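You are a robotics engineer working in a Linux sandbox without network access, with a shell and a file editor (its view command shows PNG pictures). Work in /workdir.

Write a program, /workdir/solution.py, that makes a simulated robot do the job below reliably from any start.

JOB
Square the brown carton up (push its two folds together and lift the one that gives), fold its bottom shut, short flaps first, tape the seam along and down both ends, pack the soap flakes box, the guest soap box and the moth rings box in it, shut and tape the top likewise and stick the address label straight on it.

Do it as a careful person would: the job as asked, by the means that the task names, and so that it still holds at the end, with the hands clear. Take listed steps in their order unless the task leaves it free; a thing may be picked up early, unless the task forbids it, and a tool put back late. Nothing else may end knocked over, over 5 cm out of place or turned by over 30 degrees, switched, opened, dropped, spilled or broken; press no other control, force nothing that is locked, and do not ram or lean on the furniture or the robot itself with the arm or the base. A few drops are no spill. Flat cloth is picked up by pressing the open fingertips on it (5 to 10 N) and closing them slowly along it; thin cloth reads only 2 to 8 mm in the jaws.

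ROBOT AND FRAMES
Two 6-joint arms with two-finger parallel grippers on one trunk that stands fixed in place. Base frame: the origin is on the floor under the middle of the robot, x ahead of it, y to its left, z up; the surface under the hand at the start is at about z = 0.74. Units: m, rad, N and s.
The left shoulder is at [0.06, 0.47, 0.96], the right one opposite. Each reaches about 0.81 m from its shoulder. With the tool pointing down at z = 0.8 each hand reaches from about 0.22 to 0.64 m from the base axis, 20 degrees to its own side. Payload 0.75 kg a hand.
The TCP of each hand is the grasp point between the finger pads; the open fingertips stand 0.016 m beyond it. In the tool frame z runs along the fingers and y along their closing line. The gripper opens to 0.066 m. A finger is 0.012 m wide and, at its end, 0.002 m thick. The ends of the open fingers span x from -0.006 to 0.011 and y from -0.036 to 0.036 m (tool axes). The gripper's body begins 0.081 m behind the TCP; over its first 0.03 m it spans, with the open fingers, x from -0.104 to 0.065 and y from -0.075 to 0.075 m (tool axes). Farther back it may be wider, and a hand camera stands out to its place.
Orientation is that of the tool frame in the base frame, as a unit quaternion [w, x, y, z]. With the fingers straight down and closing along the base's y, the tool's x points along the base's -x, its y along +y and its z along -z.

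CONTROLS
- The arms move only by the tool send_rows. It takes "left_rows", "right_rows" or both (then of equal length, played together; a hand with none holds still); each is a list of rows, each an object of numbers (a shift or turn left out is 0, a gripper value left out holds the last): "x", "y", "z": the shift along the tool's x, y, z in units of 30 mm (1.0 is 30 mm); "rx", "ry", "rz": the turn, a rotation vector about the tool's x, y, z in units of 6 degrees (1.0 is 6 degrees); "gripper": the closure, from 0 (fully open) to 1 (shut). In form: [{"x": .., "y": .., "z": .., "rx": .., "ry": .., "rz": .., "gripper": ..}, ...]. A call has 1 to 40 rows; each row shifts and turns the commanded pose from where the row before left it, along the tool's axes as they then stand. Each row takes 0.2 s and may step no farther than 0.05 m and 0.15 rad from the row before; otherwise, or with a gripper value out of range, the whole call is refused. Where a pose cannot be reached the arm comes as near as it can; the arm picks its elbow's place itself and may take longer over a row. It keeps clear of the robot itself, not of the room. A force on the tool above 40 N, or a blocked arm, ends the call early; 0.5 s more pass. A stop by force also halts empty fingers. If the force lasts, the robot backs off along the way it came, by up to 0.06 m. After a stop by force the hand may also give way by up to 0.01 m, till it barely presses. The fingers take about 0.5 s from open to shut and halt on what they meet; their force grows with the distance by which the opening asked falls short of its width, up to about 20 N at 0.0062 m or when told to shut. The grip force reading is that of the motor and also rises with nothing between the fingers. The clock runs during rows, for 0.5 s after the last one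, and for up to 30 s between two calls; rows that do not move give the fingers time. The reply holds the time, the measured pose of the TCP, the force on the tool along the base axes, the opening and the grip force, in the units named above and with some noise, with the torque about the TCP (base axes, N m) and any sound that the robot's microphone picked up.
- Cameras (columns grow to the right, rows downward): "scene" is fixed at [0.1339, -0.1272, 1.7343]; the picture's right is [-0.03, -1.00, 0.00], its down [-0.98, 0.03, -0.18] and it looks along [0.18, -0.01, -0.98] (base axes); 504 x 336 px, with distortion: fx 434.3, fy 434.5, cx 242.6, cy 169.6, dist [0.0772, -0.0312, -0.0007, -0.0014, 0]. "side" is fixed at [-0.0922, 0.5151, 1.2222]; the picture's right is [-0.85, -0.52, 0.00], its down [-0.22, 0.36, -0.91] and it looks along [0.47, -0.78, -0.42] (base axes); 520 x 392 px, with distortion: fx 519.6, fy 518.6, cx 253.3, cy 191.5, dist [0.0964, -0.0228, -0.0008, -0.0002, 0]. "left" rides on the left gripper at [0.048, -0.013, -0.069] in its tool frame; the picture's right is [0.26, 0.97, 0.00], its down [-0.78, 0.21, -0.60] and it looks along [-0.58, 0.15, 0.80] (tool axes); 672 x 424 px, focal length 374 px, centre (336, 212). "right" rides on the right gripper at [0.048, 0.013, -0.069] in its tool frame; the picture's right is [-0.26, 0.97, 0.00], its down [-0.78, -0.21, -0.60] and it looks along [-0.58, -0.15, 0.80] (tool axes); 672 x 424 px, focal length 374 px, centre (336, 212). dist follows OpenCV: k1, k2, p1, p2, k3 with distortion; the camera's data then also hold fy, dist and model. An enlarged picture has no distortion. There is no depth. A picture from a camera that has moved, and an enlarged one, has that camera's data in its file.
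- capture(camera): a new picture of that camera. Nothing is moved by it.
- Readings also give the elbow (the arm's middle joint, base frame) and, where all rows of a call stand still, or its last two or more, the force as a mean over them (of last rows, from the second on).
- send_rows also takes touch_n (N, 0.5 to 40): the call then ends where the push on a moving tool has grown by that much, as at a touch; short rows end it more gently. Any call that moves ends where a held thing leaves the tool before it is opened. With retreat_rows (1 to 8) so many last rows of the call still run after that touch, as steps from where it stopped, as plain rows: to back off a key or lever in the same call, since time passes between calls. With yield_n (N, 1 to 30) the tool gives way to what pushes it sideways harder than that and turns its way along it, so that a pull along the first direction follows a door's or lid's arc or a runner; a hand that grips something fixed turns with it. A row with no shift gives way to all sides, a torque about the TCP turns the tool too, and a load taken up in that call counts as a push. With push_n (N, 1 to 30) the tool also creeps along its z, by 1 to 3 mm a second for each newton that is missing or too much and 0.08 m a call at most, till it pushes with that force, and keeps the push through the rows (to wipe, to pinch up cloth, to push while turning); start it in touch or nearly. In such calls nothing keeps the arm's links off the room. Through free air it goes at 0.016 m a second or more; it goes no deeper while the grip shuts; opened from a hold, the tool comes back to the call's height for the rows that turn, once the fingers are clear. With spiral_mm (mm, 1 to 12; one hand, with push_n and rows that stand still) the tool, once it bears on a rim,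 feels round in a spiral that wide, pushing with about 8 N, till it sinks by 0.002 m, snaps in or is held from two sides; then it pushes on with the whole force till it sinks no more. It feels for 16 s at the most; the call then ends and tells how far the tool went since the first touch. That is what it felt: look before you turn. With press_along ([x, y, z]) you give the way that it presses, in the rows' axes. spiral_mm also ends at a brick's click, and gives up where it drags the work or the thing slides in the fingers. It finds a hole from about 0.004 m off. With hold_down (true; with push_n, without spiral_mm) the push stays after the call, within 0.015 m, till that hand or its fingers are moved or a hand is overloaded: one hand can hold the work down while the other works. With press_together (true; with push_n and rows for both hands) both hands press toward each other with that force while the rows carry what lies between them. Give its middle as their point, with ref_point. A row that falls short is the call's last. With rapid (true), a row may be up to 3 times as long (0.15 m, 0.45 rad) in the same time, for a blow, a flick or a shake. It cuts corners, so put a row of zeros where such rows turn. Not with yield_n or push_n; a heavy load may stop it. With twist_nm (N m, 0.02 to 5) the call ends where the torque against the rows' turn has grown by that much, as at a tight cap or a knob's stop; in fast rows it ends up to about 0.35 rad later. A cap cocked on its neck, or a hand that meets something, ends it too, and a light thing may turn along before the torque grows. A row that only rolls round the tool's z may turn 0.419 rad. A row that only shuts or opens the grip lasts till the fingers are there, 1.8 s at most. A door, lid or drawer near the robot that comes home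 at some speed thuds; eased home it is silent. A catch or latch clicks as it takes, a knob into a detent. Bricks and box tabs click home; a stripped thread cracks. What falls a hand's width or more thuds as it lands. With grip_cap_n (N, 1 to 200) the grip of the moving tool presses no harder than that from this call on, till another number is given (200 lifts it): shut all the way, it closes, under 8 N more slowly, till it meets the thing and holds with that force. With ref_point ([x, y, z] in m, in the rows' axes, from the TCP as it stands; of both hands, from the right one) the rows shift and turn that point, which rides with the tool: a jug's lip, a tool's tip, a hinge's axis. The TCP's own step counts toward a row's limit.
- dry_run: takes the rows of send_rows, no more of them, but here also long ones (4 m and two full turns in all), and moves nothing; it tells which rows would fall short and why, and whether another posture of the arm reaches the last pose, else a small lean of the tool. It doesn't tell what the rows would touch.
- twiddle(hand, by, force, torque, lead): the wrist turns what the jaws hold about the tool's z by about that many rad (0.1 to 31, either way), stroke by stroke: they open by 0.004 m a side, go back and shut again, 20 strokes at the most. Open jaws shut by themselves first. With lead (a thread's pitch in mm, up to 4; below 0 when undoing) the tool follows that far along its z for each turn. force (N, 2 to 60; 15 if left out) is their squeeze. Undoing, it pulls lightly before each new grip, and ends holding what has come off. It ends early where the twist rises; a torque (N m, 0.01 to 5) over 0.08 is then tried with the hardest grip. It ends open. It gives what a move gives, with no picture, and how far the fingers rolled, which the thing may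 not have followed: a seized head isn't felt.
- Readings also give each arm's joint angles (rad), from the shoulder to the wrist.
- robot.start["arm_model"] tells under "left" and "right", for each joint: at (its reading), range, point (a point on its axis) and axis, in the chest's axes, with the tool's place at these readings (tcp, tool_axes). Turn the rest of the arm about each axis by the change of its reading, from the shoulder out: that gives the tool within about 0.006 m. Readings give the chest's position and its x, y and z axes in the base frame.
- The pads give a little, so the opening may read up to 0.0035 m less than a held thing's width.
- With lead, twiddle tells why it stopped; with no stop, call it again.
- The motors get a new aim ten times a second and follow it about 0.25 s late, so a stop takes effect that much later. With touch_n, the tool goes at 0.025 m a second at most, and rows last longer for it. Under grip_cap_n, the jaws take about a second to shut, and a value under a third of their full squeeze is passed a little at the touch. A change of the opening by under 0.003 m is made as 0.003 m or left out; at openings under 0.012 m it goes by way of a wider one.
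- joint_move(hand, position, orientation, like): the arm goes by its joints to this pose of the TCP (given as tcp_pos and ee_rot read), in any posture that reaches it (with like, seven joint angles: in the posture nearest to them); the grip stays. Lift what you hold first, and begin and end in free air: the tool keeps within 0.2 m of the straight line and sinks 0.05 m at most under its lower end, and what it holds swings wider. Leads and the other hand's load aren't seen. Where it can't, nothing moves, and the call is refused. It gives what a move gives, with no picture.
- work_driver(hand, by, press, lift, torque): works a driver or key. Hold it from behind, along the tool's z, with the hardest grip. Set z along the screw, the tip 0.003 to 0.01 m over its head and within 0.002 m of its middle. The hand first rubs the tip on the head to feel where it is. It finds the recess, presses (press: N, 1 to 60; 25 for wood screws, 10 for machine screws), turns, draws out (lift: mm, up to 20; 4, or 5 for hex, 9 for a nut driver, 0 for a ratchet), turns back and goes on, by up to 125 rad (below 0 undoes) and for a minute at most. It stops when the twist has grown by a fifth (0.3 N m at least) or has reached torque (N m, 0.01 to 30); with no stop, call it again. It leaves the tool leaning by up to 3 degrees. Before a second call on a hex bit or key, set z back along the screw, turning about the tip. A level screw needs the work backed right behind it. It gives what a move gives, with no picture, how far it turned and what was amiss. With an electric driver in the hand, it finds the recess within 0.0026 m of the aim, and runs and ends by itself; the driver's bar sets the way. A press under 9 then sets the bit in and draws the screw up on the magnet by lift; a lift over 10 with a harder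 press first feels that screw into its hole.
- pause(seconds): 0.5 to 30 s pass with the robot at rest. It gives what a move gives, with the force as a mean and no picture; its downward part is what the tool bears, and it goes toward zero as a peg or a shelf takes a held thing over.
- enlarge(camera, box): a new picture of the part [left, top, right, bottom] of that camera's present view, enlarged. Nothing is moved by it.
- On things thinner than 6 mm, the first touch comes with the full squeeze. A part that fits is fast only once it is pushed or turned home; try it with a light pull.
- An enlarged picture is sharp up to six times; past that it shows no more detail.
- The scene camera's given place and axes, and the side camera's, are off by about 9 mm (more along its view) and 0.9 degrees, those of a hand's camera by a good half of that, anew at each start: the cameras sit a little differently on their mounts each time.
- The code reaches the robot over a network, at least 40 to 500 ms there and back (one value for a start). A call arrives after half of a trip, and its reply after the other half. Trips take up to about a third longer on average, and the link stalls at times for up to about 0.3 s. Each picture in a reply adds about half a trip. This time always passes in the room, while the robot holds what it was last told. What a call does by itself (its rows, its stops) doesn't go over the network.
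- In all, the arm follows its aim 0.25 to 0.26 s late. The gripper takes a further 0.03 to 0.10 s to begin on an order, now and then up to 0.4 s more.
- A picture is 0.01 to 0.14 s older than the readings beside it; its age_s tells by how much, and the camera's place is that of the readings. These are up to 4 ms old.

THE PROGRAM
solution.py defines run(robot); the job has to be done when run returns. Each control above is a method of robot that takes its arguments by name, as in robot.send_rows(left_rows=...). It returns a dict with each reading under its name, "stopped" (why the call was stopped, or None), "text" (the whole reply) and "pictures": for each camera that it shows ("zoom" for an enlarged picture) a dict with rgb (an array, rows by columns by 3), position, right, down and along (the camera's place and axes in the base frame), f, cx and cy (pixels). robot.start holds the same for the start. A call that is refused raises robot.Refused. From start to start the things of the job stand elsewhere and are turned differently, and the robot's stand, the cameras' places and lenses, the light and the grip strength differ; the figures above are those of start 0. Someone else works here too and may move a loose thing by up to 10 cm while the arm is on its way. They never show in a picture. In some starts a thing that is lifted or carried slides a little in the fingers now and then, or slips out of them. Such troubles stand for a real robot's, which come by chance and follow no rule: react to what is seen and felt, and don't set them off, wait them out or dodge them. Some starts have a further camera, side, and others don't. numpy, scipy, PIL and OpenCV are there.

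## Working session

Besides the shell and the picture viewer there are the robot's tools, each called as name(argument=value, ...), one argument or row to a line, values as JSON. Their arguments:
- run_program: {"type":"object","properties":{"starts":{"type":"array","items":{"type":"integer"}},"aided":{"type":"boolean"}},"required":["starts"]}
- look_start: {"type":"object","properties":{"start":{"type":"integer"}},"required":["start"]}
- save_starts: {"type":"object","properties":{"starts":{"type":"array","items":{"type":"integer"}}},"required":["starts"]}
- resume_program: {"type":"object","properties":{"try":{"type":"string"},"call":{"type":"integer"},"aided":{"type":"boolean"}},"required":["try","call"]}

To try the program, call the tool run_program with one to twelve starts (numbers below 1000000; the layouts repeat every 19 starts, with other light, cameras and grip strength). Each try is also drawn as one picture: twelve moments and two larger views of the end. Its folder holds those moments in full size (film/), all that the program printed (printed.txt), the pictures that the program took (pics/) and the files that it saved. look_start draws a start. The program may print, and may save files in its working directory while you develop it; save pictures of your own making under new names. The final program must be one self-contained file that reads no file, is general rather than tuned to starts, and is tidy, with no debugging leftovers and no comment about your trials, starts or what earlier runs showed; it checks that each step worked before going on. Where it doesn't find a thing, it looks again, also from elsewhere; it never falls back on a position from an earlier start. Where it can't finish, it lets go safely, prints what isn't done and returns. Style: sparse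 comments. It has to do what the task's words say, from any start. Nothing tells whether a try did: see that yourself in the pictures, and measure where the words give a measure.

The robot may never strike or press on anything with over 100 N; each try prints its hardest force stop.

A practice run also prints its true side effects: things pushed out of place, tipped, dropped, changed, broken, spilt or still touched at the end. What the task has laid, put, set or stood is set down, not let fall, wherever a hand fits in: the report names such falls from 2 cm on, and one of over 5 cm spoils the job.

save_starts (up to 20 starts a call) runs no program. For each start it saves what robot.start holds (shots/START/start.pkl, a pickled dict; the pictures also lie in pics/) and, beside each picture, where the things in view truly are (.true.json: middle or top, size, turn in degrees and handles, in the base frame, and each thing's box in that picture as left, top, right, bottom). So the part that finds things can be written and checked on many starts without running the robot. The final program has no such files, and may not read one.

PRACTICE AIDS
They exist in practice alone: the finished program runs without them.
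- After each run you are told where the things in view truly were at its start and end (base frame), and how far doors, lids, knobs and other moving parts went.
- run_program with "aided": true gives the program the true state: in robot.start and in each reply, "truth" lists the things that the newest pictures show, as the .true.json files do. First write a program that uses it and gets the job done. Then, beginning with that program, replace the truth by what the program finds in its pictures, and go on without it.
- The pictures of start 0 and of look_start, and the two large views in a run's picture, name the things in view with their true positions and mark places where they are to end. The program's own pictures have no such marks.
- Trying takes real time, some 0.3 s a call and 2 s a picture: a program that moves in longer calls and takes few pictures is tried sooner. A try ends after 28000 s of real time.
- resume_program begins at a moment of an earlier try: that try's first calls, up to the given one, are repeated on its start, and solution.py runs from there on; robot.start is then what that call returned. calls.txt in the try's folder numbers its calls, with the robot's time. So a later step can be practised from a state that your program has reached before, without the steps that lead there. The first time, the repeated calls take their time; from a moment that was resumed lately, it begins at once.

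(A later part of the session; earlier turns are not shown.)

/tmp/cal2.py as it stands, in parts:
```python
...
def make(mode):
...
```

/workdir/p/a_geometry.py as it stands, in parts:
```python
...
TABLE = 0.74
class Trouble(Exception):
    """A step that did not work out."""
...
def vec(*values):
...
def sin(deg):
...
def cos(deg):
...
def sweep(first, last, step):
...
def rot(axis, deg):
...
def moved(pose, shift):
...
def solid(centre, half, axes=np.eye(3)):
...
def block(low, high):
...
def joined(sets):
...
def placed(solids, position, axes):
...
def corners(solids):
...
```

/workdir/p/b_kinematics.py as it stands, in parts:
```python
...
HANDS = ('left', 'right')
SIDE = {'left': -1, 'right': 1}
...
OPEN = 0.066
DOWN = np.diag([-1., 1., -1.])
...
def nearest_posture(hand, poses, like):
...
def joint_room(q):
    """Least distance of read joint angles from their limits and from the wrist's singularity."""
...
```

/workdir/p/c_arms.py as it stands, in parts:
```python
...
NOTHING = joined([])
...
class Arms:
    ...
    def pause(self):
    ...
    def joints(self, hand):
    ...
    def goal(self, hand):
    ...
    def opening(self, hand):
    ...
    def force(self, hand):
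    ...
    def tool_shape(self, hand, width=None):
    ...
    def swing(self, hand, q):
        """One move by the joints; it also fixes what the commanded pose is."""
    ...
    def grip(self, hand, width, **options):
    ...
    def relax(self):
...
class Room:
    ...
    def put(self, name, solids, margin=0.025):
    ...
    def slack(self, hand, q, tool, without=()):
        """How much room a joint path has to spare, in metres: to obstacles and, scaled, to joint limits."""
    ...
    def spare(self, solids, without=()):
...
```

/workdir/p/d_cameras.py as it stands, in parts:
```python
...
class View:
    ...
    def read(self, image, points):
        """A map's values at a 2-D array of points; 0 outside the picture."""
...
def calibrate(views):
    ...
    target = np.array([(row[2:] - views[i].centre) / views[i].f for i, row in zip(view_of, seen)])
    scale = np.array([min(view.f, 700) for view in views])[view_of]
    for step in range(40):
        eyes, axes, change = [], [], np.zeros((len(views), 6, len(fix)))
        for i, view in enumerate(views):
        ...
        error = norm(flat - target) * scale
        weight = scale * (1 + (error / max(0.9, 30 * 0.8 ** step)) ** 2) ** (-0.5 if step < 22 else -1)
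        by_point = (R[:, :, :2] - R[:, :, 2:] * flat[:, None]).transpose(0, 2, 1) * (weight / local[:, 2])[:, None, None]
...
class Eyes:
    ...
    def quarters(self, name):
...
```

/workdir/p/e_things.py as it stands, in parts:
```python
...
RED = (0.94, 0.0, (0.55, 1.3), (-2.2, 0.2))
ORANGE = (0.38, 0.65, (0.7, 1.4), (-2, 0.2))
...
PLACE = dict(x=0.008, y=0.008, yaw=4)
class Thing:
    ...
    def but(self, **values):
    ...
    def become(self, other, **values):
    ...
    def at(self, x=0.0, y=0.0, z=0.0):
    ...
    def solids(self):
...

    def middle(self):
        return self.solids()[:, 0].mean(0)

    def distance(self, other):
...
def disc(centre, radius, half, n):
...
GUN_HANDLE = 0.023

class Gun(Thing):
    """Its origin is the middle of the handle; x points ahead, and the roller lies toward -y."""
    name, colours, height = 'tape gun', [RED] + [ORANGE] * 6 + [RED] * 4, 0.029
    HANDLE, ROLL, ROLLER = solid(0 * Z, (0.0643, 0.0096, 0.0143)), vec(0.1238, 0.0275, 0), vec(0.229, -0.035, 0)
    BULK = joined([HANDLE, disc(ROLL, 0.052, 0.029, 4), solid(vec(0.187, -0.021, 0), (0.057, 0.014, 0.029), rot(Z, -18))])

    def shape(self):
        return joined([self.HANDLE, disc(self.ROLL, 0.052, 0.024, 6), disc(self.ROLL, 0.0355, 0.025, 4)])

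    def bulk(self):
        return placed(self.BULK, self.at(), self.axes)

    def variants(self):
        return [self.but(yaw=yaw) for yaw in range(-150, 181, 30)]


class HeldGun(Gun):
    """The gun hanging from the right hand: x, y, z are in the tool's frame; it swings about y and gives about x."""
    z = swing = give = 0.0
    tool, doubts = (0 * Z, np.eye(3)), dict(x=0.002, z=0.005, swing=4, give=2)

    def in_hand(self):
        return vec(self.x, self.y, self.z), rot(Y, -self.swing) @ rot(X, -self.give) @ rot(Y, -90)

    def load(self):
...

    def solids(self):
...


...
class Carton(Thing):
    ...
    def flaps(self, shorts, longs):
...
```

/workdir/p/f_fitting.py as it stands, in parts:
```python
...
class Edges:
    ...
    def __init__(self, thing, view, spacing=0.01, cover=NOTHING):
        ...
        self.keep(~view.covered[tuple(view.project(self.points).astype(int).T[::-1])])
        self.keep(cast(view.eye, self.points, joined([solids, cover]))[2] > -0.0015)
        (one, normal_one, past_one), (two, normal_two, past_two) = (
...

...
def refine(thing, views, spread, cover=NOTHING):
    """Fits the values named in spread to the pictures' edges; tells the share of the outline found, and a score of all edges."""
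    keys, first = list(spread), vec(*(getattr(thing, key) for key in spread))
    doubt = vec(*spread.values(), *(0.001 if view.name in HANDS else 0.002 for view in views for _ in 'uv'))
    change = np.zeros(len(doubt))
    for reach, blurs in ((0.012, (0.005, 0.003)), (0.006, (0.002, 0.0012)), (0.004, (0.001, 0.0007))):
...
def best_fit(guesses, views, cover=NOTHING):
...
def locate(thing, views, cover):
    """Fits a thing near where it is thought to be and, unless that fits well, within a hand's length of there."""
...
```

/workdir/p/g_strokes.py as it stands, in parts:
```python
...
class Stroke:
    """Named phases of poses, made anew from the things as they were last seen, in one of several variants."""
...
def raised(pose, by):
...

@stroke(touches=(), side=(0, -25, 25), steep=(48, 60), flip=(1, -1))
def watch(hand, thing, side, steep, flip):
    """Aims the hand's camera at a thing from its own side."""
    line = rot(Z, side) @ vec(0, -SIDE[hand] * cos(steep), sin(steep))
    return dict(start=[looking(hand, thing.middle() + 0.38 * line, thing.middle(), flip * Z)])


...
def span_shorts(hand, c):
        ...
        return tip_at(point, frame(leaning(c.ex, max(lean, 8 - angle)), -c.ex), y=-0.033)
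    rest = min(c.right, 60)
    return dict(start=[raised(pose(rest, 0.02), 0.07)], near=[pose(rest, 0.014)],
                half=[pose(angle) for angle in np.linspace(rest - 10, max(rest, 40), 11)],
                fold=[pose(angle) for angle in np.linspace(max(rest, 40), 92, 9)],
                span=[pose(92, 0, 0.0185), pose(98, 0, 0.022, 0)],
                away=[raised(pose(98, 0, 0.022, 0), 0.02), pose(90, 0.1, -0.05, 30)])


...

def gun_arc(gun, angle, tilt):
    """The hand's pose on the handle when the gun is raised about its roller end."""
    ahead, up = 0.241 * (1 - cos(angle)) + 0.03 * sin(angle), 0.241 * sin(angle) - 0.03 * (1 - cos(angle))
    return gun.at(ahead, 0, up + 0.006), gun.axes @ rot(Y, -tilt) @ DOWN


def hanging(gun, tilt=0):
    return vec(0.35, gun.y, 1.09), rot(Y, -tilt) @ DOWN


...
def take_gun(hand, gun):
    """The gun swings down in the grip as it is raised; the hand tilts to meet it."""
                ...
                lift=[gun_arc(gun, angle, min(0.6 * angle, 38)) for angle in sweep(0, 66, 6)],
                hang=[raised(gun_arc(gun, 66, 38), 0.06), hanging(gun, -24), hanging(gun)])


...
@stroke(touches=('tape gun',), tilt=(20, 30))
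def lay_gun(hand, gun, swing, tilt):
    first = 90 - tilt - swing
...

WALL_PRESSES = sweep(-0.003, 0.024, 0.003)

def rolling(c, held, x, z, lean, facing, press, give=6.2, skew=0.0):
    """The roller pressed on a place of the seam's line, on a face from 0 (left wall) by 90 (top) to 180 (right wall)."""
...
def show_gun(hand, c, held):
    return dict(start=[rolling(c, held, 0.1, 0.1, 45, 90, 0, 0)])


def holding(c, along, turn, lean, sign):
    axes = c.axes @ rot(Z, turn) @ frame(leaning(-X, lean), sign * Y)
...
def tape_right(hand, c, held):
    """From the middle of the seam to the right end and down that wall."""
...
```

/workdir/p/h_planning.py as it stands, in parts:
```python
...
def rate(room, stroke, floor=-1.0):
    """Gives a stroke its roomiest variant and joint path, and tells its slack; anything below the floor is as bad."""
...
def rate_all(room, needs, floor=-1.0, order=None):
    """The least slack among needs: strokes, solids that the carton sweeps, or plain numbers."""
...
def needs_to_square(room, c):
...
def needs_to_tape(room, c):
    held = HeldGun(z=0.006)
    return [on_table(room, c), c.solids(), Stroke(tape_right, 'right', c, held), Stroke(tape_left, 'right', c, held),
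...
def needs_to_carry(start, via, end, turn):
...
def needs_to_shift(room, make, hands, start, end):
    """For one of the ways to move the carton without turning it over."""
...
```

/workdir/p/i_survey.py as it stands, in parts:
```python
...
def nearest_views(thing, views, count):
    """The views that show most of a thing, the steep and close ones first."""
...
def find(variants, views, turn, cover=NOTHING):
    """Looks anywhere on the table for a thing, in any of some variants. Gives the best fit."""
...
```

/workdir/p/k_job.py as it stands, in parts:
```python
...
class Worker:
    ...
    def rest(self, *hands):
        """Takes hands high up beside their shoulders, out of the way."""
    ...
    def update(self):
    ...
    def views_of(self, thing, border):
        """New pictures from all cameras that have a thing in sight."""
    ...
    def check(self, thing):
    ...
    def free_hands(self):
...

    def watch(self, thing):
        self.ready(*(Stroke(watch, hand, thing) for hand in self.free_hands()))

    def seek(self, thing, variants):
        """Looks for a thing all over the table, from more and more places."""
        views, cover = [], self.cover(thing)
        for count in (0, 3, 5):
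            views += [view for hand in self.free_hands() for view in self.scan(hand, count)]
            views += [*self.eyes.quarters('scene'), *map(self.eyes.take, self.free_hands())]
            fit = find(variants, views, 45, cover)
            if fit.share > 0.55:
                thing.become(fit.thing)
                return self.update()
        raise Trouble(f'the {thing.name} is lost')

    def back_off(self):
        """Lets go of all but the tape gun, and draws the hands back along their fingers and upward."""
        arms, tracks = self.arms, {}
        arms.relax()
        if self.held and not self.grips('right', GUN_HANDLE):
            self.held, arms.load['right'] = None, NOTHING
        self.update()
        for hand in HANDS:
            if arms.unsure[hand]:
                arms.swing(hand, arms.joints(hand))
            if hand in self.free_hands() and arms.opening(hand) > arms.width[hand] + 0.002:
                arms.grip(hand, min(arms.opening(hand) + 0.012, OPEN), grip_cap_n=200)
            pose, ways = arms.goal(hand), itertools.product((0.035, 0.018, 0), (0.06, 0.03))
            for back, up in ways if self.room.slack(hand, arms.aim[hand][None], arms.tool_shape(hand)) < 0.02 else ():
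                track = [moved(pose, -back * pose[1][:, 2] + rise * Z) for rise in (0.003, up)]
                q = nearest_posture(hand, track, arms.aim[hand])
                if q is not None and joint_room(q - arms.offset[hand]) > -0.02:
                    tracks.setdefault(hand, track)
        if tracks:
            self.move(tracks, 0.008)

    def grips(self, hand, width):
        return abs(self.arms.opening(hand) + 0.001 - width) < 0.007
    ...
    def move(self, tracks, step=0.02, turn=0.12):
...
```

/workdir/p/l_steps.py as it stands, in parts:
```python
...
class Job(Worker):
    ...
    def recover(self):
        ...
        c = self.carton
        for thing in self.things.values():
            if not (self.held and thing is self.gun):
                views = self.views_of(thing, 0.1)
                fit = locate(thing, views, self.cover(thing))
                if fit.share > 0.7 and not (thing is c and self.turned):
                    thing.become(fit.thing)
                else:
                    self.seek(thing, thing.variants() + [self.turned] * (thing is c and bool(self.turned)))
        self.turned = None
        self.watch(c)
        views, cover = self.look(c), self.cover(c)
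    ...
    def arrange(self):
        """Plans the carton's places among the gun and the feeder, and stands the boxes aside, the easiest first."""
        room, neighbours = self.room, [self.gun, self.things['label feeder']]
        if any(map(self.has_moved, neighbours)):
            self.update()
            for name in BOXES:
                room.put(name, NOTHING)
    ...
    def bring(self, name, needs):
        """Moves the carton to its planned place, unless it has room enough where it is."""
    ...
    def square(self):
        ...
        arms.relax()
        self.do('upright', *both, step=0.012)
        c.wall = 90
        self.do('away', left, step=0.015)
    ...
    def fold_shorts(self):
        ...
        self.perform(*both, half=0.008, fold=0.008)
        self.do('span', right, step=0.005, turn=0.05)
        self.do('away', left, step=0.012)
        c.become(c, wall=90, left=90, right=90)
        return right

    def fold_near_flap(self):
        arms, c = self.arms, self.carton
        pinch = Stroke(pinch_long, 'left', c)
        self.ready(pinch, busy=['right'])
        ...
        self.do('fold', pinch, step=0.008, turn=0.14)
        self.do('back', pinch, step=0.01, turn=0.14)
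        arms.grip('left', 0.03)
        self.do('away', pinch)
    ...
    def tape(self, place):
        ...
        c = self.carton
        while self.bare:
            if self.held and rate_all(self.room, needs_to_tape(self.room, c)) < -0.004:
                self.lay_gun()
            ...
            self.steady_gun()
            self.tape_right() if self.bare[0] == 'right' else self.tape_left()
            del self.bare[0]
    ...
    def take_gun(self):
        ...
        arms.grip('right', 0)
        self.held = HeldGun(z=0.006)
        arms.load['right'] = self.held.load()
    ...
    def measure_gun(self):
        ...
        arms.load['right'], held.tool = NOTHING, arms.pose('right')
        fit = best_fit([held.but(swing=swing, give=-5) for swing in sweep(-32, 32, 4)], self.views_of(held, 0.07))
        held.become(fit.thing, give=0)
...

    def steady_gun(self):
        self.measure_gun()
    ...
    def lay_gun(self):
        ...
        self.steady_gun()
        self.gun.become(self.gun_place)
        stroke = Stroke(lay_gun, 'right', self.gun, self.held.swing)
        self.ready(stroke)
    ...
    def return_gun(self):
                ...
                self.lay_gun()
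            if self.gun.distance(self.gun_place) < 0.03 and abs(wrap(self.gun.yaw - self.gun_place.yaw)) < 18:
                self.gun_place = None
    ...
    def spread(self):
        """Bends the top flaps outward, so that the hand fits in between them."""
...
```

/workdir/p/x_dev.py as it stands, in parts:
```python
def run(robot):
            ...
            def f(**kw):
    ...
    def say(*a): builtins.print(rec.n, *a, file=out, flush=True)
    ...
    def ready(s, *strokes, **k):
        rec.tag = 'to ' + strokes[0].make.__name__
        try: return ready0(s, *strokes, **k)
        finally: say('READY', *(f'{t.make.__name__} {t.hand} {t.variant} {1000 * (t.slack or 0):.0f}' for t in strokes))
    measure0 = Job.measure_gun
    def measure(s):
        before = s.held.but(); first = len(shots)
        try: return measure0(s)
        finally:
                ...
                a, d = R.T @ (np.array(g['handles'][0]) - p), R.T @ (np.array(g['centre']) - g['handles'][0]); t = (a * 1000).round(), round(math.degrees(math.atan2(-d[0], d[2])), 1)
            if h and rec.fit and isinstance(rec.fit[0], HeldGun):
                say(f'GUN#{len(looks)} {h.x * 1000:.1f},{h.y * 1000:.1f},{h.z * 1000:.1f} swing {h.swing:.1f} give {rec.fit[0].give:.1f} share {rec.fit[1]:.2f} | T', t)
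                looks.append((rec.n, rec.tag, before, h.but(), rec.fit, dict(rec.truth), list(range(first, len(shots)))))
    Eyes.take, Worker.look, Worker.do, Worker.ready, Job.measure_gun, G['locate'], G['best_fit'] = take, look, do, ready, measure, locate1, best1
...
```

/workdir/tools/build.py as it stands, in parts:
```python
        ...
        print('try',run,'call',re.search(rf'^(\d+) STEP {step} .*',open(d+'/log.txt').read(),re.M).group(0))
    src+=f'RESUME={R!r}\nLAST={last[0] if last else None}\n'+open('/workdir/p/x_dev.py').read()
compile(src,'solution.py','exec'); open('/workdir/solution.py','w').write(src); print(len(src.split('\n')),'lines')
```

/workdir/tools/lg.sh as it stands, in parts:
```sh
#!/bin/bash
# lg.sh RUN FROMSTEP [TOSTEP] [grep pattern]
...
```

```bash
cd /workdir && cat tools/sub.py && cat tools/dry.py | cut -c1-220 && ls runs | tail -12 && W=200 tools/lg.sh 076_start9 5 6 'LOOK|GUN|NOTE|STOP|SEEK|RECOV|FAIL' | head -20
```

```text
def sub(f,a,b):
    f='/workdir/p/'+f if '/' not in f else f
    s=open(f).read(); assert s.count(a)==1,(f,s.count(a),a); open(f,'w').write(s.replace(a,b))
def between(f,a,z,b):
    """replaces from a up to (not including) z; z=None: to the end"""
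    f='/workdir/p/'+f if '/' not in f else f
    s=open(f).read(); assert s.count(a)==1,(f,s.count(a),a); i=s.index(a); j=len(s) if z is None else s.index(z,i+1); open(f,'w').write(s[:i]+b+s[j:])
# ideal robot for offline runs
import pickle,glob,json,sys,time,traceback,numpy as np
class Fake:
    class Refused(Exception): pass
    def __init__(s,G,start,off=None):
        s.G=G; S=pickle.load(open(f'/workdir/shots/{start}/start.pkl','rb')); s.S=S; s.clock=0; s.calls=0
        s.q={h:np.delete(S[h+'_joint angles'],2) for h in G['HANDS']}; s.c={h:G['forward'](h,s.q[h]) for h in s.q}; s.w={h:.066 for h in s.q}; s.hook=None
        s.start={**s.reply(),'pictures':S['pictures']}
    def reply(s):
        G=s.G; r={'text':'','stopped':None,'clock':s.clock}; s.calls+=1
        for h in s.q:
            p,R=G['forward'](h,s.q[h]); x,y,z,w=G['Rotation'].from_matrix(R).as_quat()
            r.update({h+'_tcp_pos':p,h+'_ee_rot':[w,x,y,z],h+'_joint angles':list(np.insert(s.q[h],2,0)),h+'_wrist_force':[0,0,0],h+'_mean force':[0,0,0],h+'_moment':[0,0,0],h+'_width':s.w[h],h+'_grasp_force':0})
        return r
    def send_rows(s,left_rows=(),right_rows=(),**kw):
        G=s.G; n=max(len(left_rows),len(right_rows)); assert 0<n<=40; s.clock+=0.2*n+0.5
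        for i in range(n):
            for h,rows in(('left',left_rows),('right',right_rows)):
                if rows:
                    r=rows[i]; p,R=s.c[h]; d=np.array([r['x'],r['y'],r['z']])*.03; w=np.radians(6*np.array([r['rx'],r['ry'],r['rz']])); assert np.linalg.norm(d)<.05 and np.linalg.norm(w)<.15
                    s.c[h]=p+R@d,R@G['turned'](w); q=G['nearest_posture'](h,[s.c[h]],s.q[h]); assert q is not None,'reach'; s.q[h]=q[0]-G['sag'](q[0])
                    if 'gripper' in r: s.w[h]=.066*(1-r['gripper'])
            if s.hook: s.hook()
        return s.reply()
    def joint_move(s,hand,position,orientation,like):
        G=s.G; w,x,y,z=orientation; s.c[hand]=np.array(position),G['Rotation'].from_quat([x,y,z,w]).as_matrix(); q=np.delete(like,2); s.q[hand]=q-G['sag'](q); s.clock+=2
        if s.hook: s.hook()
        return s.reply()
    def pause(s,seconds): s.clock+=seconds; return s.reply()
    def capture(s,camera): s.calls+=1; return {'text':'','pictures':s.S['pictures']}
    def enlarge(s,camera,box): s.calls+=1; return {'text':'','pictures':{'zoom':s.S['pictures'][camera]}}
075_start3
075_start5
075_start7
075_start9
076_start0
076_start1
076_start12
076_start14
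076_start3
076_start5
076_start7
076_start9
331 LOOK#27 carton 320,-24,-89.9 w87 n53 r88 f43 l89 -> 321,-24,-89.9 w87 n53 r84 f43 l89 share 0.84 slr | T [0.243,-0.02,0.864] -89.0 t90 w87/87 F53 R88 B43 L89
342 LOOK#28 carton 354,-145,-90.0 w87 n53 r88 f43 l89 -> 356,-146,-91.2 w89 n51 r83 f43 l88 share 0.94 slr | T [0.28,-0.141,0.864] -91.0 t90 w90/90 F51 R87 B42 L87
346 LOOK#29 tape gun 389,-623,20.0 -> 388,-624,20.3 share 0.77 sr | T [0.469,-0.571,0.769] 21.0 t0
350 LOOK#30 tape gun 388,-624,20.3 -> 388,-624,20.2 share 0.74 sr | T [0.469,-0.571,0.769] 21.0 t0
359 GUN#31 0.1,0.0,7.7 swing -32.5 give -4.9 share 0.02 | T (array([-1., 2.,15.]),1.0)
366 GUN#32 0.7,0.0,15.0 swing 2.1 give -1.6 share 0.51 | T (array([-1., 2.,14.]),2.5)
371 LOOK#33 carton 356,-146,-91.2 w89 n51 r83 f43 l88 -> 356,-145,-91.1 w89 n51 r82 f42 l86 share 0.93 slr | T [0.28,-0.141,0.864] -91.0 t90 w90/90 F51 R87 B42 L87
377 LOOK#34 carton 356,-145,-91.1 w89 n89 r90 f89 l90 -> 355,-145,-91.5 w90 n87 r89 f86 l90 share 0.95 slr | T [0.279,-0.141,0.864] -91.0 t90 w90/? F87 R90 B86 L90
382 STOP send_rows stopped in row 20 (right hand): the held thing left the tool; the commanded pose is now the measured one []
382 NOTE tape_right.edge a hand was stopped; trying again
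465 SEEK tape gun 388,-624,20.2 | T [0.381,-0.424,0.767] 138.0 t176
465 NOTE recover the tape gun is lost; trying again
550 SEEK tape gun 388,-624,20.2 | T [0.381,-0.424,0.767] 138.0 t176
550 NOTE recover the tape gun is lost; trying again
631 SEEK tape gun 388,-624,20.2 | T [0.381,-0.424,0.767] 138.0 t176
631 NOTE recover the tape gun is lost; trying again
713 SEEK tape gun 388,-624,20.2 | T [0.381,-0.424,0.767] 138.0 t176
713 NOTE recover the tape gun is lost
713 FAILED recover Traceback (most recent call last):
```

```bash
cd /workdir && cat > /tmp/e1.py <<'EOF'
exec(open('/workdir/tools/sub.py').read())
# G
sub('d_cameras.py',"""    scale = np.array([min(view.f, 700) for view in views])[view_of]
""","""    scale = np.array([min(view.f, 700) for view in views])[view_of]
    overhead = np.isin(point_of, point_of[[views[i].name == 'scene' for i in view_of]]) & (points[point_of, 2] < TABLE + 0.1)
""")
sub('d_cameras.py',"weight = scale * (1 + (error","weight = scale * (1 + 2 * overhead) * (1 + (error")
# A
sub('f_fitting.py',"""    doubt = vec(*spread.values(), *(0.001 if view.name in HANDS else 0.002 for view in views for _ in 'uv'))
""","""    overhead = 0.002 + 0.01 * max(thing.middle()[2] - 0.85, 0)
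    doubt = vec(*spread.values(), *(0.001 if view.name in HANDS else overhead for view in views for _ in 'uv'))
""")
sub('g_strokes.py',"rolling(c, held, 0.1, 0.1, 45, 90, 0, 0)])\n\n\ndef holding","rolling(c, held, 0, 0.1, 45, 90, 0, 0)])\n\n\ndef holding")
sub('h_planning.py',"HeldGun(z=0.006)","HeldGun(z=0.016)")
# B
between('e_things.py','class Gun(Thing):','class HeldGun','''class Gun(Thing):
    """Its origin is the middle of the handle; x points ahead, and the roller lies toward -y unless it is flipped over."""
    name, colours, flipped = 'tape gun', [RED] + [ORANGE] * 6 + [RED] * 4, False
    HANDLE, ROLL, ROLLER = solid(0 * Z, (0.0643, 0.0096, 0.0143)), vec(0.1238, 0.0275, 0), vec(0.229, -0.035, 0)
    SHAPE = joined([HANDLE, disc(ROLL, 0.052, 0.024, 6), disc(ROLL, 0.0355, 0.025, 4)])
    BULK = joined([HANDLE, disc(ROLL, 0.052, 0.029, 4), solid(vec(0.187, -0.021, 0), (0.057, 0.014, 0.029), rot(Z, -18))])

    @property
    def height(self):
        return 0.023 if self.flipped else 0.029

    def shape(self):
        return placed(self.SHAPE, 0 * Z, rot(X, 180 * self.flipped))

    def bulk(self):
        return placed(self.BULK, self.at(), self.axes @ rot(X, 180 * self.flipped))

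    def variants(self):
        return [self.but(yaw=yaw, flipped=flipped) for flipped in (False, True) for yaw in range(-150, 181, 30)]


''')
sub('g_strokes.py',"gun.axes @ rot(Y, -tilt) @ DOWN\n","gun.axes @ rot(Y, -tilt) @ DOWN @ rot(Z, 180 * gun.flipped)\n")
sub('g_strokes.py',"vec(0.35, gun.y, 1.09)","vec(0.35, min(gun.y, -0.45), 1.09)")
sub('g_strokes.py',"hanging(gun, -24), hanging(gun)])","hanging(gun, 24 if gun.flipped else -24), hanging(gun)])")
EOF
python /tmp/e1.py && cat > /tmp/t1.py <<'EOF'
exec(open('/workdir/tools/load.py').read())
D=data('076_start9'); job=state('076_start9',5)
idx=[i for i,s in enumerate(D['shots']) if 383<=s[0]<=465]
print([(i,D['shots'][i][0],D['shots'][i][1][0]) for i in idx])
V=[D['view'](i) for i in idx]
g=job.things['tape gun']; cover=joined([job.things['carton'].but(x=.355,y=-.145,yaw=-91.5).flaps(88,80).solids()])
sc=[v for v in V if v.name=='scene']
for views in (sc[:1],sc[-4:],V[-12:]):
    t=time.time(); f=find(g.variants(),views,20,cover); print(len(views),vars(f.thing),f.share,f.score,time.time()-t)
best=nearest_views(f.thing,V,4)
for v in best: print(v.name,refine(f.thing,[v],PLACE,cover)[1:])
sheet([draw(v,f.thing) for v in best],2)
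EOF
OMP_NUM_THREADS=1 python /tmp/t1.py 2>&1 | tail -12 | cut -c1-400
```

```text
[(129, 388, 's'), (130, 390, 's'), (131, 392, 's'), (132, 393, 'r'), (133, 396, 's'), (134, 397, 's'), (135, 398, 's'), (136, 399, 's'), (137, 400, 'l'), (138, 401, 'r'), (139, 404, 'l'), (140, 407, 'l'), (141, 410, 'l'), (142, 414, 'r'), (143, 417, 'r'), (144, 420, 'r'), (145, 422, 's'), (146, 423, 's'), (147, 424, 's'), (148, 425, 's'), (149, 426, 'l'), (150, 427, 'r'), (151, 430, 'l'), (152, 43
1 {'yaw': np.float64(138.68638905392), 'x': np.float64(0.4288210564836915), 'y': np.float64(-0.5017430318214271), 'z': np.float64(0.7419496286078597), 'flipped': True} 0.5378151260504201 5.0 4.610326766967773
4 {'yaw': np.float64(138.5750160618357), 'x': np.float64(0.43037933630082464), 'y': np.float64(-0.5029873499617215), 'z': np.float64(0.7419496286078597), 'flipped': True} 0.4957983193277311 -1.0 6.44241738319397
12 {'yaw': np.float64(138.26414791091312), 'x': np.float64(0.429093524275691), 'y': np.float64(-0.5000527588301757), 'z': np.float64(0.7419496286078597), 'flipped': True} 0.5138888888888888 -6.5 11.965743780136108
scene (np.float64(0.48739495798319327), np.float64(-2.0))
scene (np.float64(0.4789915966386555), np.float64(-2.0))
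scene (np.float64(0.4957983193277311), np.float64(0.0))
scene (np.float64(0.5042016806722689), np.float64(3.0))
```

View /workdir/view/a.png

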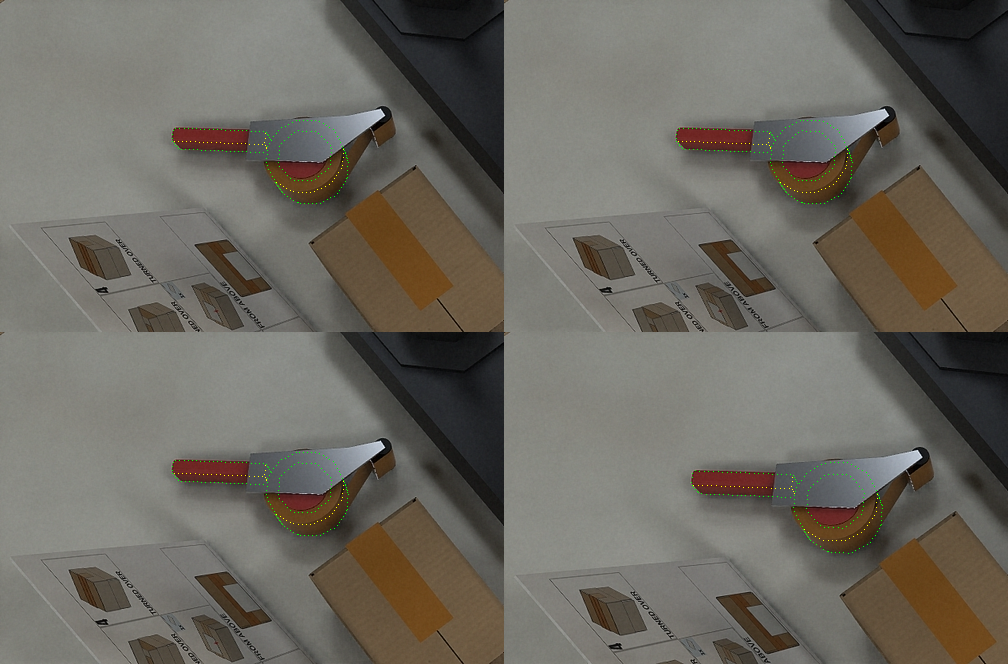

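```bash
cd /workdir && cat > /tmp/e2.py <<'EOF'
exec(open('/workdir/tools/sub.py').read())
sub('e_things.py',"""    def middle(self):
""",'''    def screen(self):
        """Parts that are not fitted but hide others."""
        return NOTHING

    def middle(self):
''')
sub('e_things.py',"""    def variants(self):
        return [self.but(yaw=yaw, flipped""","""    def screen(self):
        return placed(block((0.028, -0.031, 0.026), (0.16, 0.025, 0.028)), self.at(), self.axes) if self.flipped else NOTHING

    def variants(self):
        return [self.but(yaw=yaw, flipped""")
sub('f_fitting.py',"joined([solids, cover]))[2] > -0.0015)","joined([solids, cover, thing.screen()]))[2] > -0.0015)")
EOF
python /tmp/e2.py; OMP_NUM_THREADS=1 python /tmp/t1.py 2>&1 | tail -7 | cut -c1-250
cat > /tmp/t2.py <<'EOF'
exec(open('/workdir/tools/load.py').read())
import os
for run in sys.argv[1:]:
    D=data(run)
    for k,(call,tag,before,after,fit,truth,ids) in enumerate(D['looks']):
        if isinstance(before,HeldGun):
            V=[D['view'](i) for i in ids]; held=after.but(x=0.,y=0.,give=0); t=time.time()
            f=max((refine(held.but(z=z,swing=s,give=-3),V,held.doubts) for z in (0.006,0.02,0.034,0.048) for s in sweep(-30,30,5)),key=lambda f:f.share)
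            g=truth.get('red tape gun'); p,R=held.tool; a,d=R.T@(np.array(g['handles'][0])-p),R.T@(np.array(g['centre'])-g['handles'][0])
            print(run,k,''.join(v.name[0] for v in V),'x%.1f z%.1f sw%.1f g%.1f sh%.2f'%(f.thing.x*1e3,f.thing.z*1e3,f.thing.swing,f.thing.give,f.share),'T',(a*1e3).round(),round(math.degrees(math.atan2(-d[0],d[2])),1),'t%.0f'%(time.time()-t))
EOF
(OMP_NUM_THREADS=1 python /tmp/t2.py 076_start0 076_start1 > /tmp/o1 2>&1 & OMP_NUM_THREADS=1 python /tmp/t2.py 076_start9 076_start12 076_start14 > /tmp/o2 2>&1; wait); cat /tmp/o1 /tmp/o2 | cut -c1-120 | tail -50
```

```text
1 {'yaw': np.float64(138.73903160468265), 'x': np.float64(0.42977320577756756), 'y': np.float64(-0.5027202239000637), 'z': np.float64(0.7419496286078597), 'flipped': True} 0.7375 22.5 1.1466174125671387
4 {'yaw': np.float64(138.53594940014437), 'x': np.float64(0.43030898350949465), 'y': np.float64(-0.5028820319009484), 'z': np.float64(0.7419496286078597), 'flipped': True} 0.6875 17.5 1.5855684280395508
12 {'yaw': np.float64(138.26082852528575), 'x': np.float64(0.4292432514635509), 'y': np.float64(-0.5001898623093931), 'z': np.float64(0.7419496286078597), 'flipped': True} 0.6571428571428571 12.0 3.044138193130493
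scene (np.float64(0.6625), np.float64(14.5))
scene (np.float64(0.6375), np.float64(16.5))
scene (np.float64(0.675), np.float64(16.5))
scene (np.float64(0.7), np.float64(19.5))
076_start0 30 slr x0.1 z11.0 sw-1.0 g-1.1 sh0.50 T [11. -0.  8.] -1.6 t1
076_start0 34 slr x0.1 z18.3 sw-1.0 g-5.7 sh0.51 T [11.  0.  8.] -0.9 t1
076_start0 37 sr x-0.2 z18.9 sw0.2 g-1.2 sh0.53 T [10. -1. 13.] 0.1 t1
076_start0 67 slr x1.0 z18.5 sw-1.0 g-0.9 sh0.54 T [12. -1. 11.] -1.2 t1
076_start0 71 slr x0.5 z19.1 sw-1.9 g-5.7 sh0.50 T [12. -1. 11.] -1.8 t1
076_start0 74 sr x1.0 z21.5 sw-1.1 g-1.4 sh0.50 T [13. -2. 16.] -1.4 t1
076_start1 33 sr x1.0 z18.2 sw-6.3 g-0.6 sh0.53 T [ 2.  4. 11.] -5.4 t1
076_start1 34 sr x1.0 z18.1 sw-6.0 g-0.9 sh0.51 T [ 3.  4. 11.] -4.8 t1
076_start1 39 sr x1.1 z26.2 sw-6.3 g-0.9 sh0.47 T [ 4.  3. 13.] -6.0 t1
076_start1 40 sr x1.0 z20.9 sw-5.4 g-0.7 sh0.49 T [ 2.  4. 13.] -5.0 t1
076_start1 45 sr x2.0 z22.0 sw-6.8 g-1.8 sh0.49 T [ 3.  4. 16.] -6.7 t1
076_start1 51 sr x0.6 z20.4 sw-4.4 g-0.6 sh0.51 T [ 2.  5. 14.] -3.6 t1
076_start1 52 sr x0.8 z20.7 sw-4.2 g-0.8 sh0.51 T [ 2.  4. 15.] -3.8 t1
076_start1 57 sr x0.5 z26.2 sw-3.7 g-0.8 sh0.50 T [ 3.  4. 14.] -3.8 t1
076_start1 61 slr x1.3 z31.4 sw-5.3 g-6.2 sh0.49 T [ 2.  3. 20.] -4.0 t1
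076_start1 62 slr x1.2 z25.8 sw-3.4 g-1.4 sh0.38 T [ 2.  4. 22.] -2.1 t1
076_start9 31 sr x0.5 z17.6 sw1.5 g-1.1 sh0.52 T [-1.  3. 15.] 1.1 t1
076_start9 32 sr x0.5 z17.7 sw2.3 g-1.2 sh0.49 T [-1.  2. 14.] 2.5 t1
076_start12 28 sr x-1.0 z42.8 sw7.4 g-5.1 sh0.44 T [ 2.  6. 14.] 4.9 t1
076_start12 29 sr x-1.2 z43.0 sw7.4 g-5.2 sh0.45 T [ 1.  6. 14.] 4.9 t1
076_start14 26 sr x0.7 z16.6 sw-0.5 g-1.0 sh0.56 T [-3.  2. 11.] -1.4 t1
076_start14 30 slr x0.4 z11.3 sw-0.5 g-4.3 sh0.60 T [-2.  2. 12.] 0.1 t1
076_start14 33 sr x0.6 z20.8 sw0.7 g-1.4 sh0.58 T [-2.  2. 17.] -0.2 t1
076_start14 76 slr x-0.6 z17.1 sw-1.8 g-1.1 sh0.59 T [-6.  3. 12.] -3.2 t1
076_start14 80 slr x-0.0 z19.5 sw-1.2 g-5.9 sh0.58 T [-5.  3. 13.] -1.8 t1
076_start14 83 sr x-0.6 z21.4 sw-0.2 g-1.7 sh0.61 T [-5.  2. 18.] -1.1 t1
```

```bash
cd /workdir && cp -r p /tmp/p_076 && cat > /tmp/e3.py <<'EOF'
exec(open('/workdir/tools/sub.py').read())
# C: watch and seek
sub('g_strokes.py',"side=(0, -25, 25), steep","side=(0, 25, -25, 70, 140), steep")
sub('g_strokes.py',"line = rot(Z, side) @ vec(0, -SIDE","line = rot(Z, -SIDE[hand] * side) @ vec(0, -SIDE")
between('k_job.py','    def watch(self, thing):','    def back_off','''    def watch(self, thing):
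        self.update()
        for hand in self.free_hands():
            stroke = Stroke(watch, hand, thing)
            if rate(self.room, stroke) > 0:
                self.ready(stroke)

    def still_near(self, thing):
        """Looks for a thing about its last place, from afar and then from close by."""
        for close in (False, True):
            if close:
                self.watch(thing)
            fit = locate(thing, self.views_of(thing, 0.1), self.cover(thing))
            if fit.share > 0.7:
                thing.become(fit.thing)
                return True

    def seek(self, thing, variants):
        """Looks for a thing all over the table, from more and more places."""
        views, cover = [], self.cover(thing)
        for spots in ((), (0.42, -0.5), (0.1, -0.2)):
            for y in spots:
                self.watch(thing.but(x=0.38, y=y))
                self.arms.pause()
                views += map(self.eyes.take, self.free_hands())
            self.rest(*HANDS)
            self.arms.pause()
            views += self.eyes.quarters('scene')
            guess, share, _ = find(variants, views, 45, cover)
            if share > 0.35:
                self.watch(guess)
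                fit = best_fit([guess, *guess.variants()], self.views_of(guess, 0.03), cover)
                if fit.share > 0.55:
                    return thing.become(fit.thing)
        raise Trouble(f'the {thing.name} is lost')

''')
# E: back off one hand after the other
between('k_job.py','    def back_off(self):','    def grips','''    def back_off(self):
        """Lets go of all but the tape gun, and draws the hands back along their fingers and upward."""
        arms = self.arms
        arms.relax()
        if self.held and not self.grips('right', GUN_HANDLE):
            self.held, arms.load['right'] = None, NOTHING
        self.update()
        for hand in reversed(HANDS):
            if arms.unsure[hand]:
                arms.swing(hand, arms.joints(hand))
            if hand in self.free_hands() and arms.opening(hand) > arms.width[hand] + 0.002:
                arms.grip(hand, min(arms.opening(hand) + 0.012, OPEN), grip_cap_n=200)
            pose, ways = arms.goal(hand), itertools.product((0.035, 0.018, 0), (0.06, 0.03))
            for back, up in ways if self.room.slack(hand, arms.aim[hand][None], arms.tool_shape(hand)) < 0.02 else ():
                track = [moved(pose, -back * pose[1][:, 2] + rise * Z) for rise in (0.003, up)]
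                q = nearest_posture(hand, track, arms.aim[hand])
                if q is not None and joint_room(q - arms.offset[hand]) > -0.02:
                    self.move({hand: track}, 0.008)
                    break

''')
between('l_steps.py','        for thing in self.things.values():\n            if not (self.held','        self.turned = None\n        self.watch(c)','''        for thing in self.things.values():
            if thing is c and self.turned:
                self.seek(c, [*c.variants(), self.turned])
            elif not (thing is self.gun and self.held or self.still_near(thing)):
                self.seek(thing, thing.variants())
''')
sub('l_steps.py',"[self.gun, self.things['label feeder']]\n        if any(map(self.has_moved, neighbours)):\n            self.update()\n",
 "[self.gun_place or self.gun, self.things['label feeder']]\n        if any(map(self.has_moved, neighbours)):\n            self.update()\n            room.put('tape gun', neighbours[0].bulk(), 0.015)\n")
# E: easing
sub('l_steps.py',"""        self.do('upright', *both, step=0.012)
""","""        ease = 0
        for i in range(0, len(left['upright']), 2):
            self.move({'left': left['upright'][i:i + 2], 'right': [raised(pose, ease) for pose in right['upright'][i:i + 2]]}, 0.012)
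            ease += 0.0005 * max(arms.force('right')[2] - 16, 0)
""")
# A: the gun
between('l_steps.py',"        fit = best_fit([held.but(swing=swing","    def steady_gun",'''        views = self.views_of(held, 0.07)
        guesses = [held.but(x=0, z=z, swing=swing, give=-3) for z in sweep(0.006, 0.048, 0.014) for swing in sweep(-30, 30, 5)]
        fit = max((refine(guess, views, held.doubts) for guess in guesses), key=lambda fit: fit.share)
        held.become(fit.thing if fit.share > 0.3 else held, give=0)
        arms.load['right'] = held.load()
        if fit.share <= 0.3:
            raise Trouble('the tape gun is not to be seen in the hand')

''')
between('l_steps.py',"        while self.bare:\n","            self.tape_right() if",'''        if self.gun_place and not self.held:
            self.return_gun()
        while self.bare:
            if self.held:
                self.steady_gun()
                if self.held.z > 0.032 or rate_all(self.room, needs_to_tape(self.room, c)) < -0.004:
                    self.lay_gun()
            if not self.held:
                self.bring(place, lambda c: needs_to_tape(self.room, c))
                self.take_gun()
                self.steady_gun()
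''')
sub('l_steps.py',"self.held = HeldGun(z=0.006)","self.held = HeldGun(z=0.012)")
sub('l_steps.py',"""        self.gun.become(self.gun_place)
        stroke = Stroke(lay_gun, 'right', self.gun, self.held.swing)""","""        self.gun.become(self.gun_place, flipped=False)
        stroke = Stroke(lay_gun, 'right', self.gun, self.held.swing, self.held.z - 0.014)""")
sub('l_steps.py',"if self.gun.distance(self.gun_place) < 0.03 and abs","if self.gun.distance(self.gun_place) < 0.03 and not self.gun.flipped and abs")
between('g_strokes.py','def gun_arc','def hanging','''def gun_arc(gun, angle, tilt, slid=0.0):
    """The hand's pose on the handle when the gun is raised about its roller end."""
    ahead, up = 0.241 - (0.241 + slid) * cos(angle) + 0.03 * sin(angle), (0.241 + slid) * sin(angle) - 0.03 * (1 - cos(angle))
    return gun.at(ahead, 0, up + 0.006), gun.axes @ rot(Y, -tilt) @ DOWN @ rot(Z, 180 * gun.flipped)


''')
between('g_strokes.py','def lay_gun','WALL_PRESSES =','''def lay_gun(hand, gun, swing, slid, tilt):
    first = 90 - tilt - swing
    touch = gun_arc(gun, first, tilt, slid)
    return dict(start=[hanging(gun)], near=[raised(touch, 0.06), raised(touch, 0.012)], touch=[touch],
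                lay=[raised(gun_arc(gun, angle, tilt * angle / first, slid), -0.002) for angle in sweep(first, 0, 5)],
                away=[raised(gun_arc(gun, 0, 0, slid), 0.12)])


''')
# F
sub('g_strokes.py',"""    rest = min(c.right, 60)
    return dict(start=[raised(pose(rest, 0.02), 0.07)]""","""    rest, over = min(c.right, 60), 0.0165 if c.legs else 0.022
    return dict(start=[raised(pose(rest, 0.02), 0.07)]""")
sub('g_strokes.py',"""span=[pose(92, 0, 0.0185), pose(98, 0, 0.022, 0)],
                away=[raised(pose(98, 0, 0.022, 0), 0.02)""","""span=[pose(92, 0, over - 0.0035), pose(98, 0, over, 0)],
                away=[raised(pose(98, 0, over, 0), 0.02)""")
sub('l_steps.py',"""        self.do('span', right, step=0.005, turn=0.05)
        self.do('away', left, step=0.012)
        c.become(c, wall=90, left=90, right=90)
""","""        c.become(c, wall=90, left=90, right=90)
        if c.legs:
            self.check(c)
        self.do('span', right, step=0.005, turn=0.05)
        self.do('away', left, step=0.012)
""")
sub('l_steps.py',"""        self.do('back', pinch, step=0.01, turn=0.14)
""","""        if arms.opening('left') > 0.012:
            raise Trouble('the long flap jams on a short one')
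        self.do('back', pinch, step=0.01, turn=0.14)
""")
sub('x_dev.py',"rec.tag = 'to ' + strokes[0].make.__name__","rec.tag = 'to ' + strokes[0].make.__name__")
sub('x_dev.py',"""            if h and rec.fit and isinstance(rec.fit[0], HeldGun):
                say(f'GUN#{len(looks)} {h.x * 1000:.1f},{h.y * 1000:.1f},{h.z * 1000:.1f} swing {h.swing:.1f} give {rec.fit[0].give:.1f} share {rec.fit[1]:.2f} | T', t)
                looks.append((rec.n, rec.tag, before, h.but(), rec.fit,""","""            if h and len(shots) > first:
                say(f'GUN#{len(looks)} {h.x * 1000:.1f},{h.y * 1000:.1f},{h.z * 1000:.1f} swing {h.swing:.1f} share {rec.best:.2f} | T', t)
                looks.append((rec.n, rec.tag, before, h.but(), None,""")
sub('x_dev.py',"        before = s.held.but(); first = len(shots)\n","        before = s.held.but(); first = len(shots); rec.best = 0\n")
sub('x_dev.py',"    measure0 = Job.measure_gun\n","""    measure0 = Job.measure_gun; rec.best = 0
    def refine1(*a): f = refine0(*a); rec.best = max(rec.best, f.share); return f
    G['refine'] = refine1
""")
EOF
python /tmp/e3.py && cat > /tmp/t3.py <<'EOF'
exec(open('/workdir/tools/load.py').read())
for run in sys.argv[1:]:
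    job=state(run,2); c=job.carton; room=job.room; job.update(); t=job.plan['square'].thing; f=job.things['label feeder']; g=job.gun
    print(run,'c %.0f,%.0f,%.0f'%(c.x*1e3,c.y*1e3,c.yaw),'plan %.0f,%.0f,%.0f'%(t.x*1e3,t.y*1e3,t.yaw),'slack %.1f'%(job.plan['square'].slack*1e3),'feeder %.0f,%.0f,%.0f'%(f.x*1e3,f.y*1e3,f.yaw),'gun %.0f,%.0f'%(g.x*1e3,g.y*1e3),'edge',round(room.near_edge,3),
      'gap now %.0f'%(1e3*room.spare(c.solids(),('carton','platform'))),'at plan %.0f'%(1e3*room.spare(t.solids(),('carton','platform'))))
    via,end=job.plan['stand'].thing,job.plan['bottom'].thing
    print('   here',low(room,needs_to_square(room,c)+needs_to_carry(c.but(wall=85,left=45),via,end,90)))
    print('   slide',low(room,needs_to_shift(room,slide,HANDS,c,c.but(x=t.x,y=t.y,yaw=t.yaw))))
EOF
OMP_NUM_THREADS=1 python /tmp/t3.py 076_start{0,1,3,5,7,9,12,14} 2>&1 | cut -c1-200 | tail -30
```

```text
076_start0 c 356,-190,-103 plan 326,-92,-90 slack 10.2 feeder 479,78,-112 gun 300,-606 edge 0.195 gap now 29 at plan 13
   here [(1, -6), ('stop_foldl', -1000), ('carryl', -14)]
   slide []
076_start1 c 419,-167,-106 plan 350,-30,-90 slack 10.7 feeder 596,126,-106 gun 488,-547 edge 0.24 gap now 9 at plan 50
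   here [(1, 9), ('stop_foldl', -1000), ('carryl', -4)]
   slide [('slidel', -7)]
076_start3 c 314,-57,-81 plan 336,-30,-90 slack 10.9 feeder 472,242,-116 gun 348,-424 edge 0.185 gap now 30 at plan 46
   here [(1, -10), ('bracel', -9), (5, -10), ('carryl', 0)]
   slide []
076_start5 c 288,-75,-77 plan 326,-30,-90 slack 13.2 feeder 484,165,-85 gun 347,-501 edge 0.18 gap now 7 at plan 13
   here [(1, -41), ('bracel', -6), ('stop_foldl', -6), (5, -41), ('carryl', -10)]
   slide [('slidel', 8)]
076_start7 c 425,-254,-97 plan 350,-49,-90 slack 14.2 feeder 541,11,-71 gun 293,-634 edge 0.2 gap now 2 at plan 26
   here [(1, 2), ('stop_foldl', -1000), (5, 3), ('carryl', -16), ('carryr', 8)]
   slide [('slidel', -1000)]
076_start9 c 350,-134,-94 plan 326,-100,-90 slack 12.4 feeder 490,103,-76 gun 389,-623 edge 0.175 gap now -13 at plan 12
   here [(1, -13), ('stop_foldl', -11), (5, -3)]
   slide [(0, -6)]
076_start12 c 469,-181,-82 plan 350,-30,-90 slack 11.8 feeder 545,151,-76 gun 421,-517 edge 0.24 gap now 3 at plan 50
   here [(1, 3), ('lift_foldr', -13), ('stop_foldl', -1000), ('carryr', 8)]
   slide [('slider', -15)]
076_start14 c 402,-60,-70 plan 350,-30,-90 slack 13.2 feeder 553,148,-93 gun 448,-508 edge 0.245 gap now 33 at plan 50
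   here [('bracel', 2)]
   slide []
```

```bash
cd /workdir && cat >> tools/load.py <<'EOF'
def topview(sets,scale=450):
    """sets: [(solids,colour)]; picture: up=+x, left=+y"""
    im=np.full((int(.7*scale),int(1.4*scale),3),255,np.uint8)
    for S,col in sets:
        for P in corners(S):
            P=P[P[:,2]<9]; cv2.polylines(im,[cv2.convexHull(np.column_stack([(0.6-P[:,1])*scale,(0.8-P[:,0])*scale]).astype(np.int32))],True,col,1)
    return im
EOF
cat > /tmp/t4.py <<'EOF'
exec(open('/workdir/tools/load.py').read())
ims=[]
for run in sys.argv[1:]:
    job=state(run,2); c=job.carton; room=job.room; job.update(); t=job.plan['square'].thing
    S=[(s,(0,0,0)) for n,(s,m) in room.things.items() if n not in('table','carton','behind') and len(s)]
    im=topview(S+[(c.solids(),(200,100,0)),(t.solids(),(0,160,0))],340); cv2.putText(im,run,(5,15),0,0.5,(255,0,0)); ims.append(im)
sheet(ims,2)
EOF
OMP_NUM_THREADS=1 python /tmp/t4.py 076_start{0,1,3,5,7,9,12,14} 2>&1 | cut -c1-200 | tail -30
```

```text
(no output)
```

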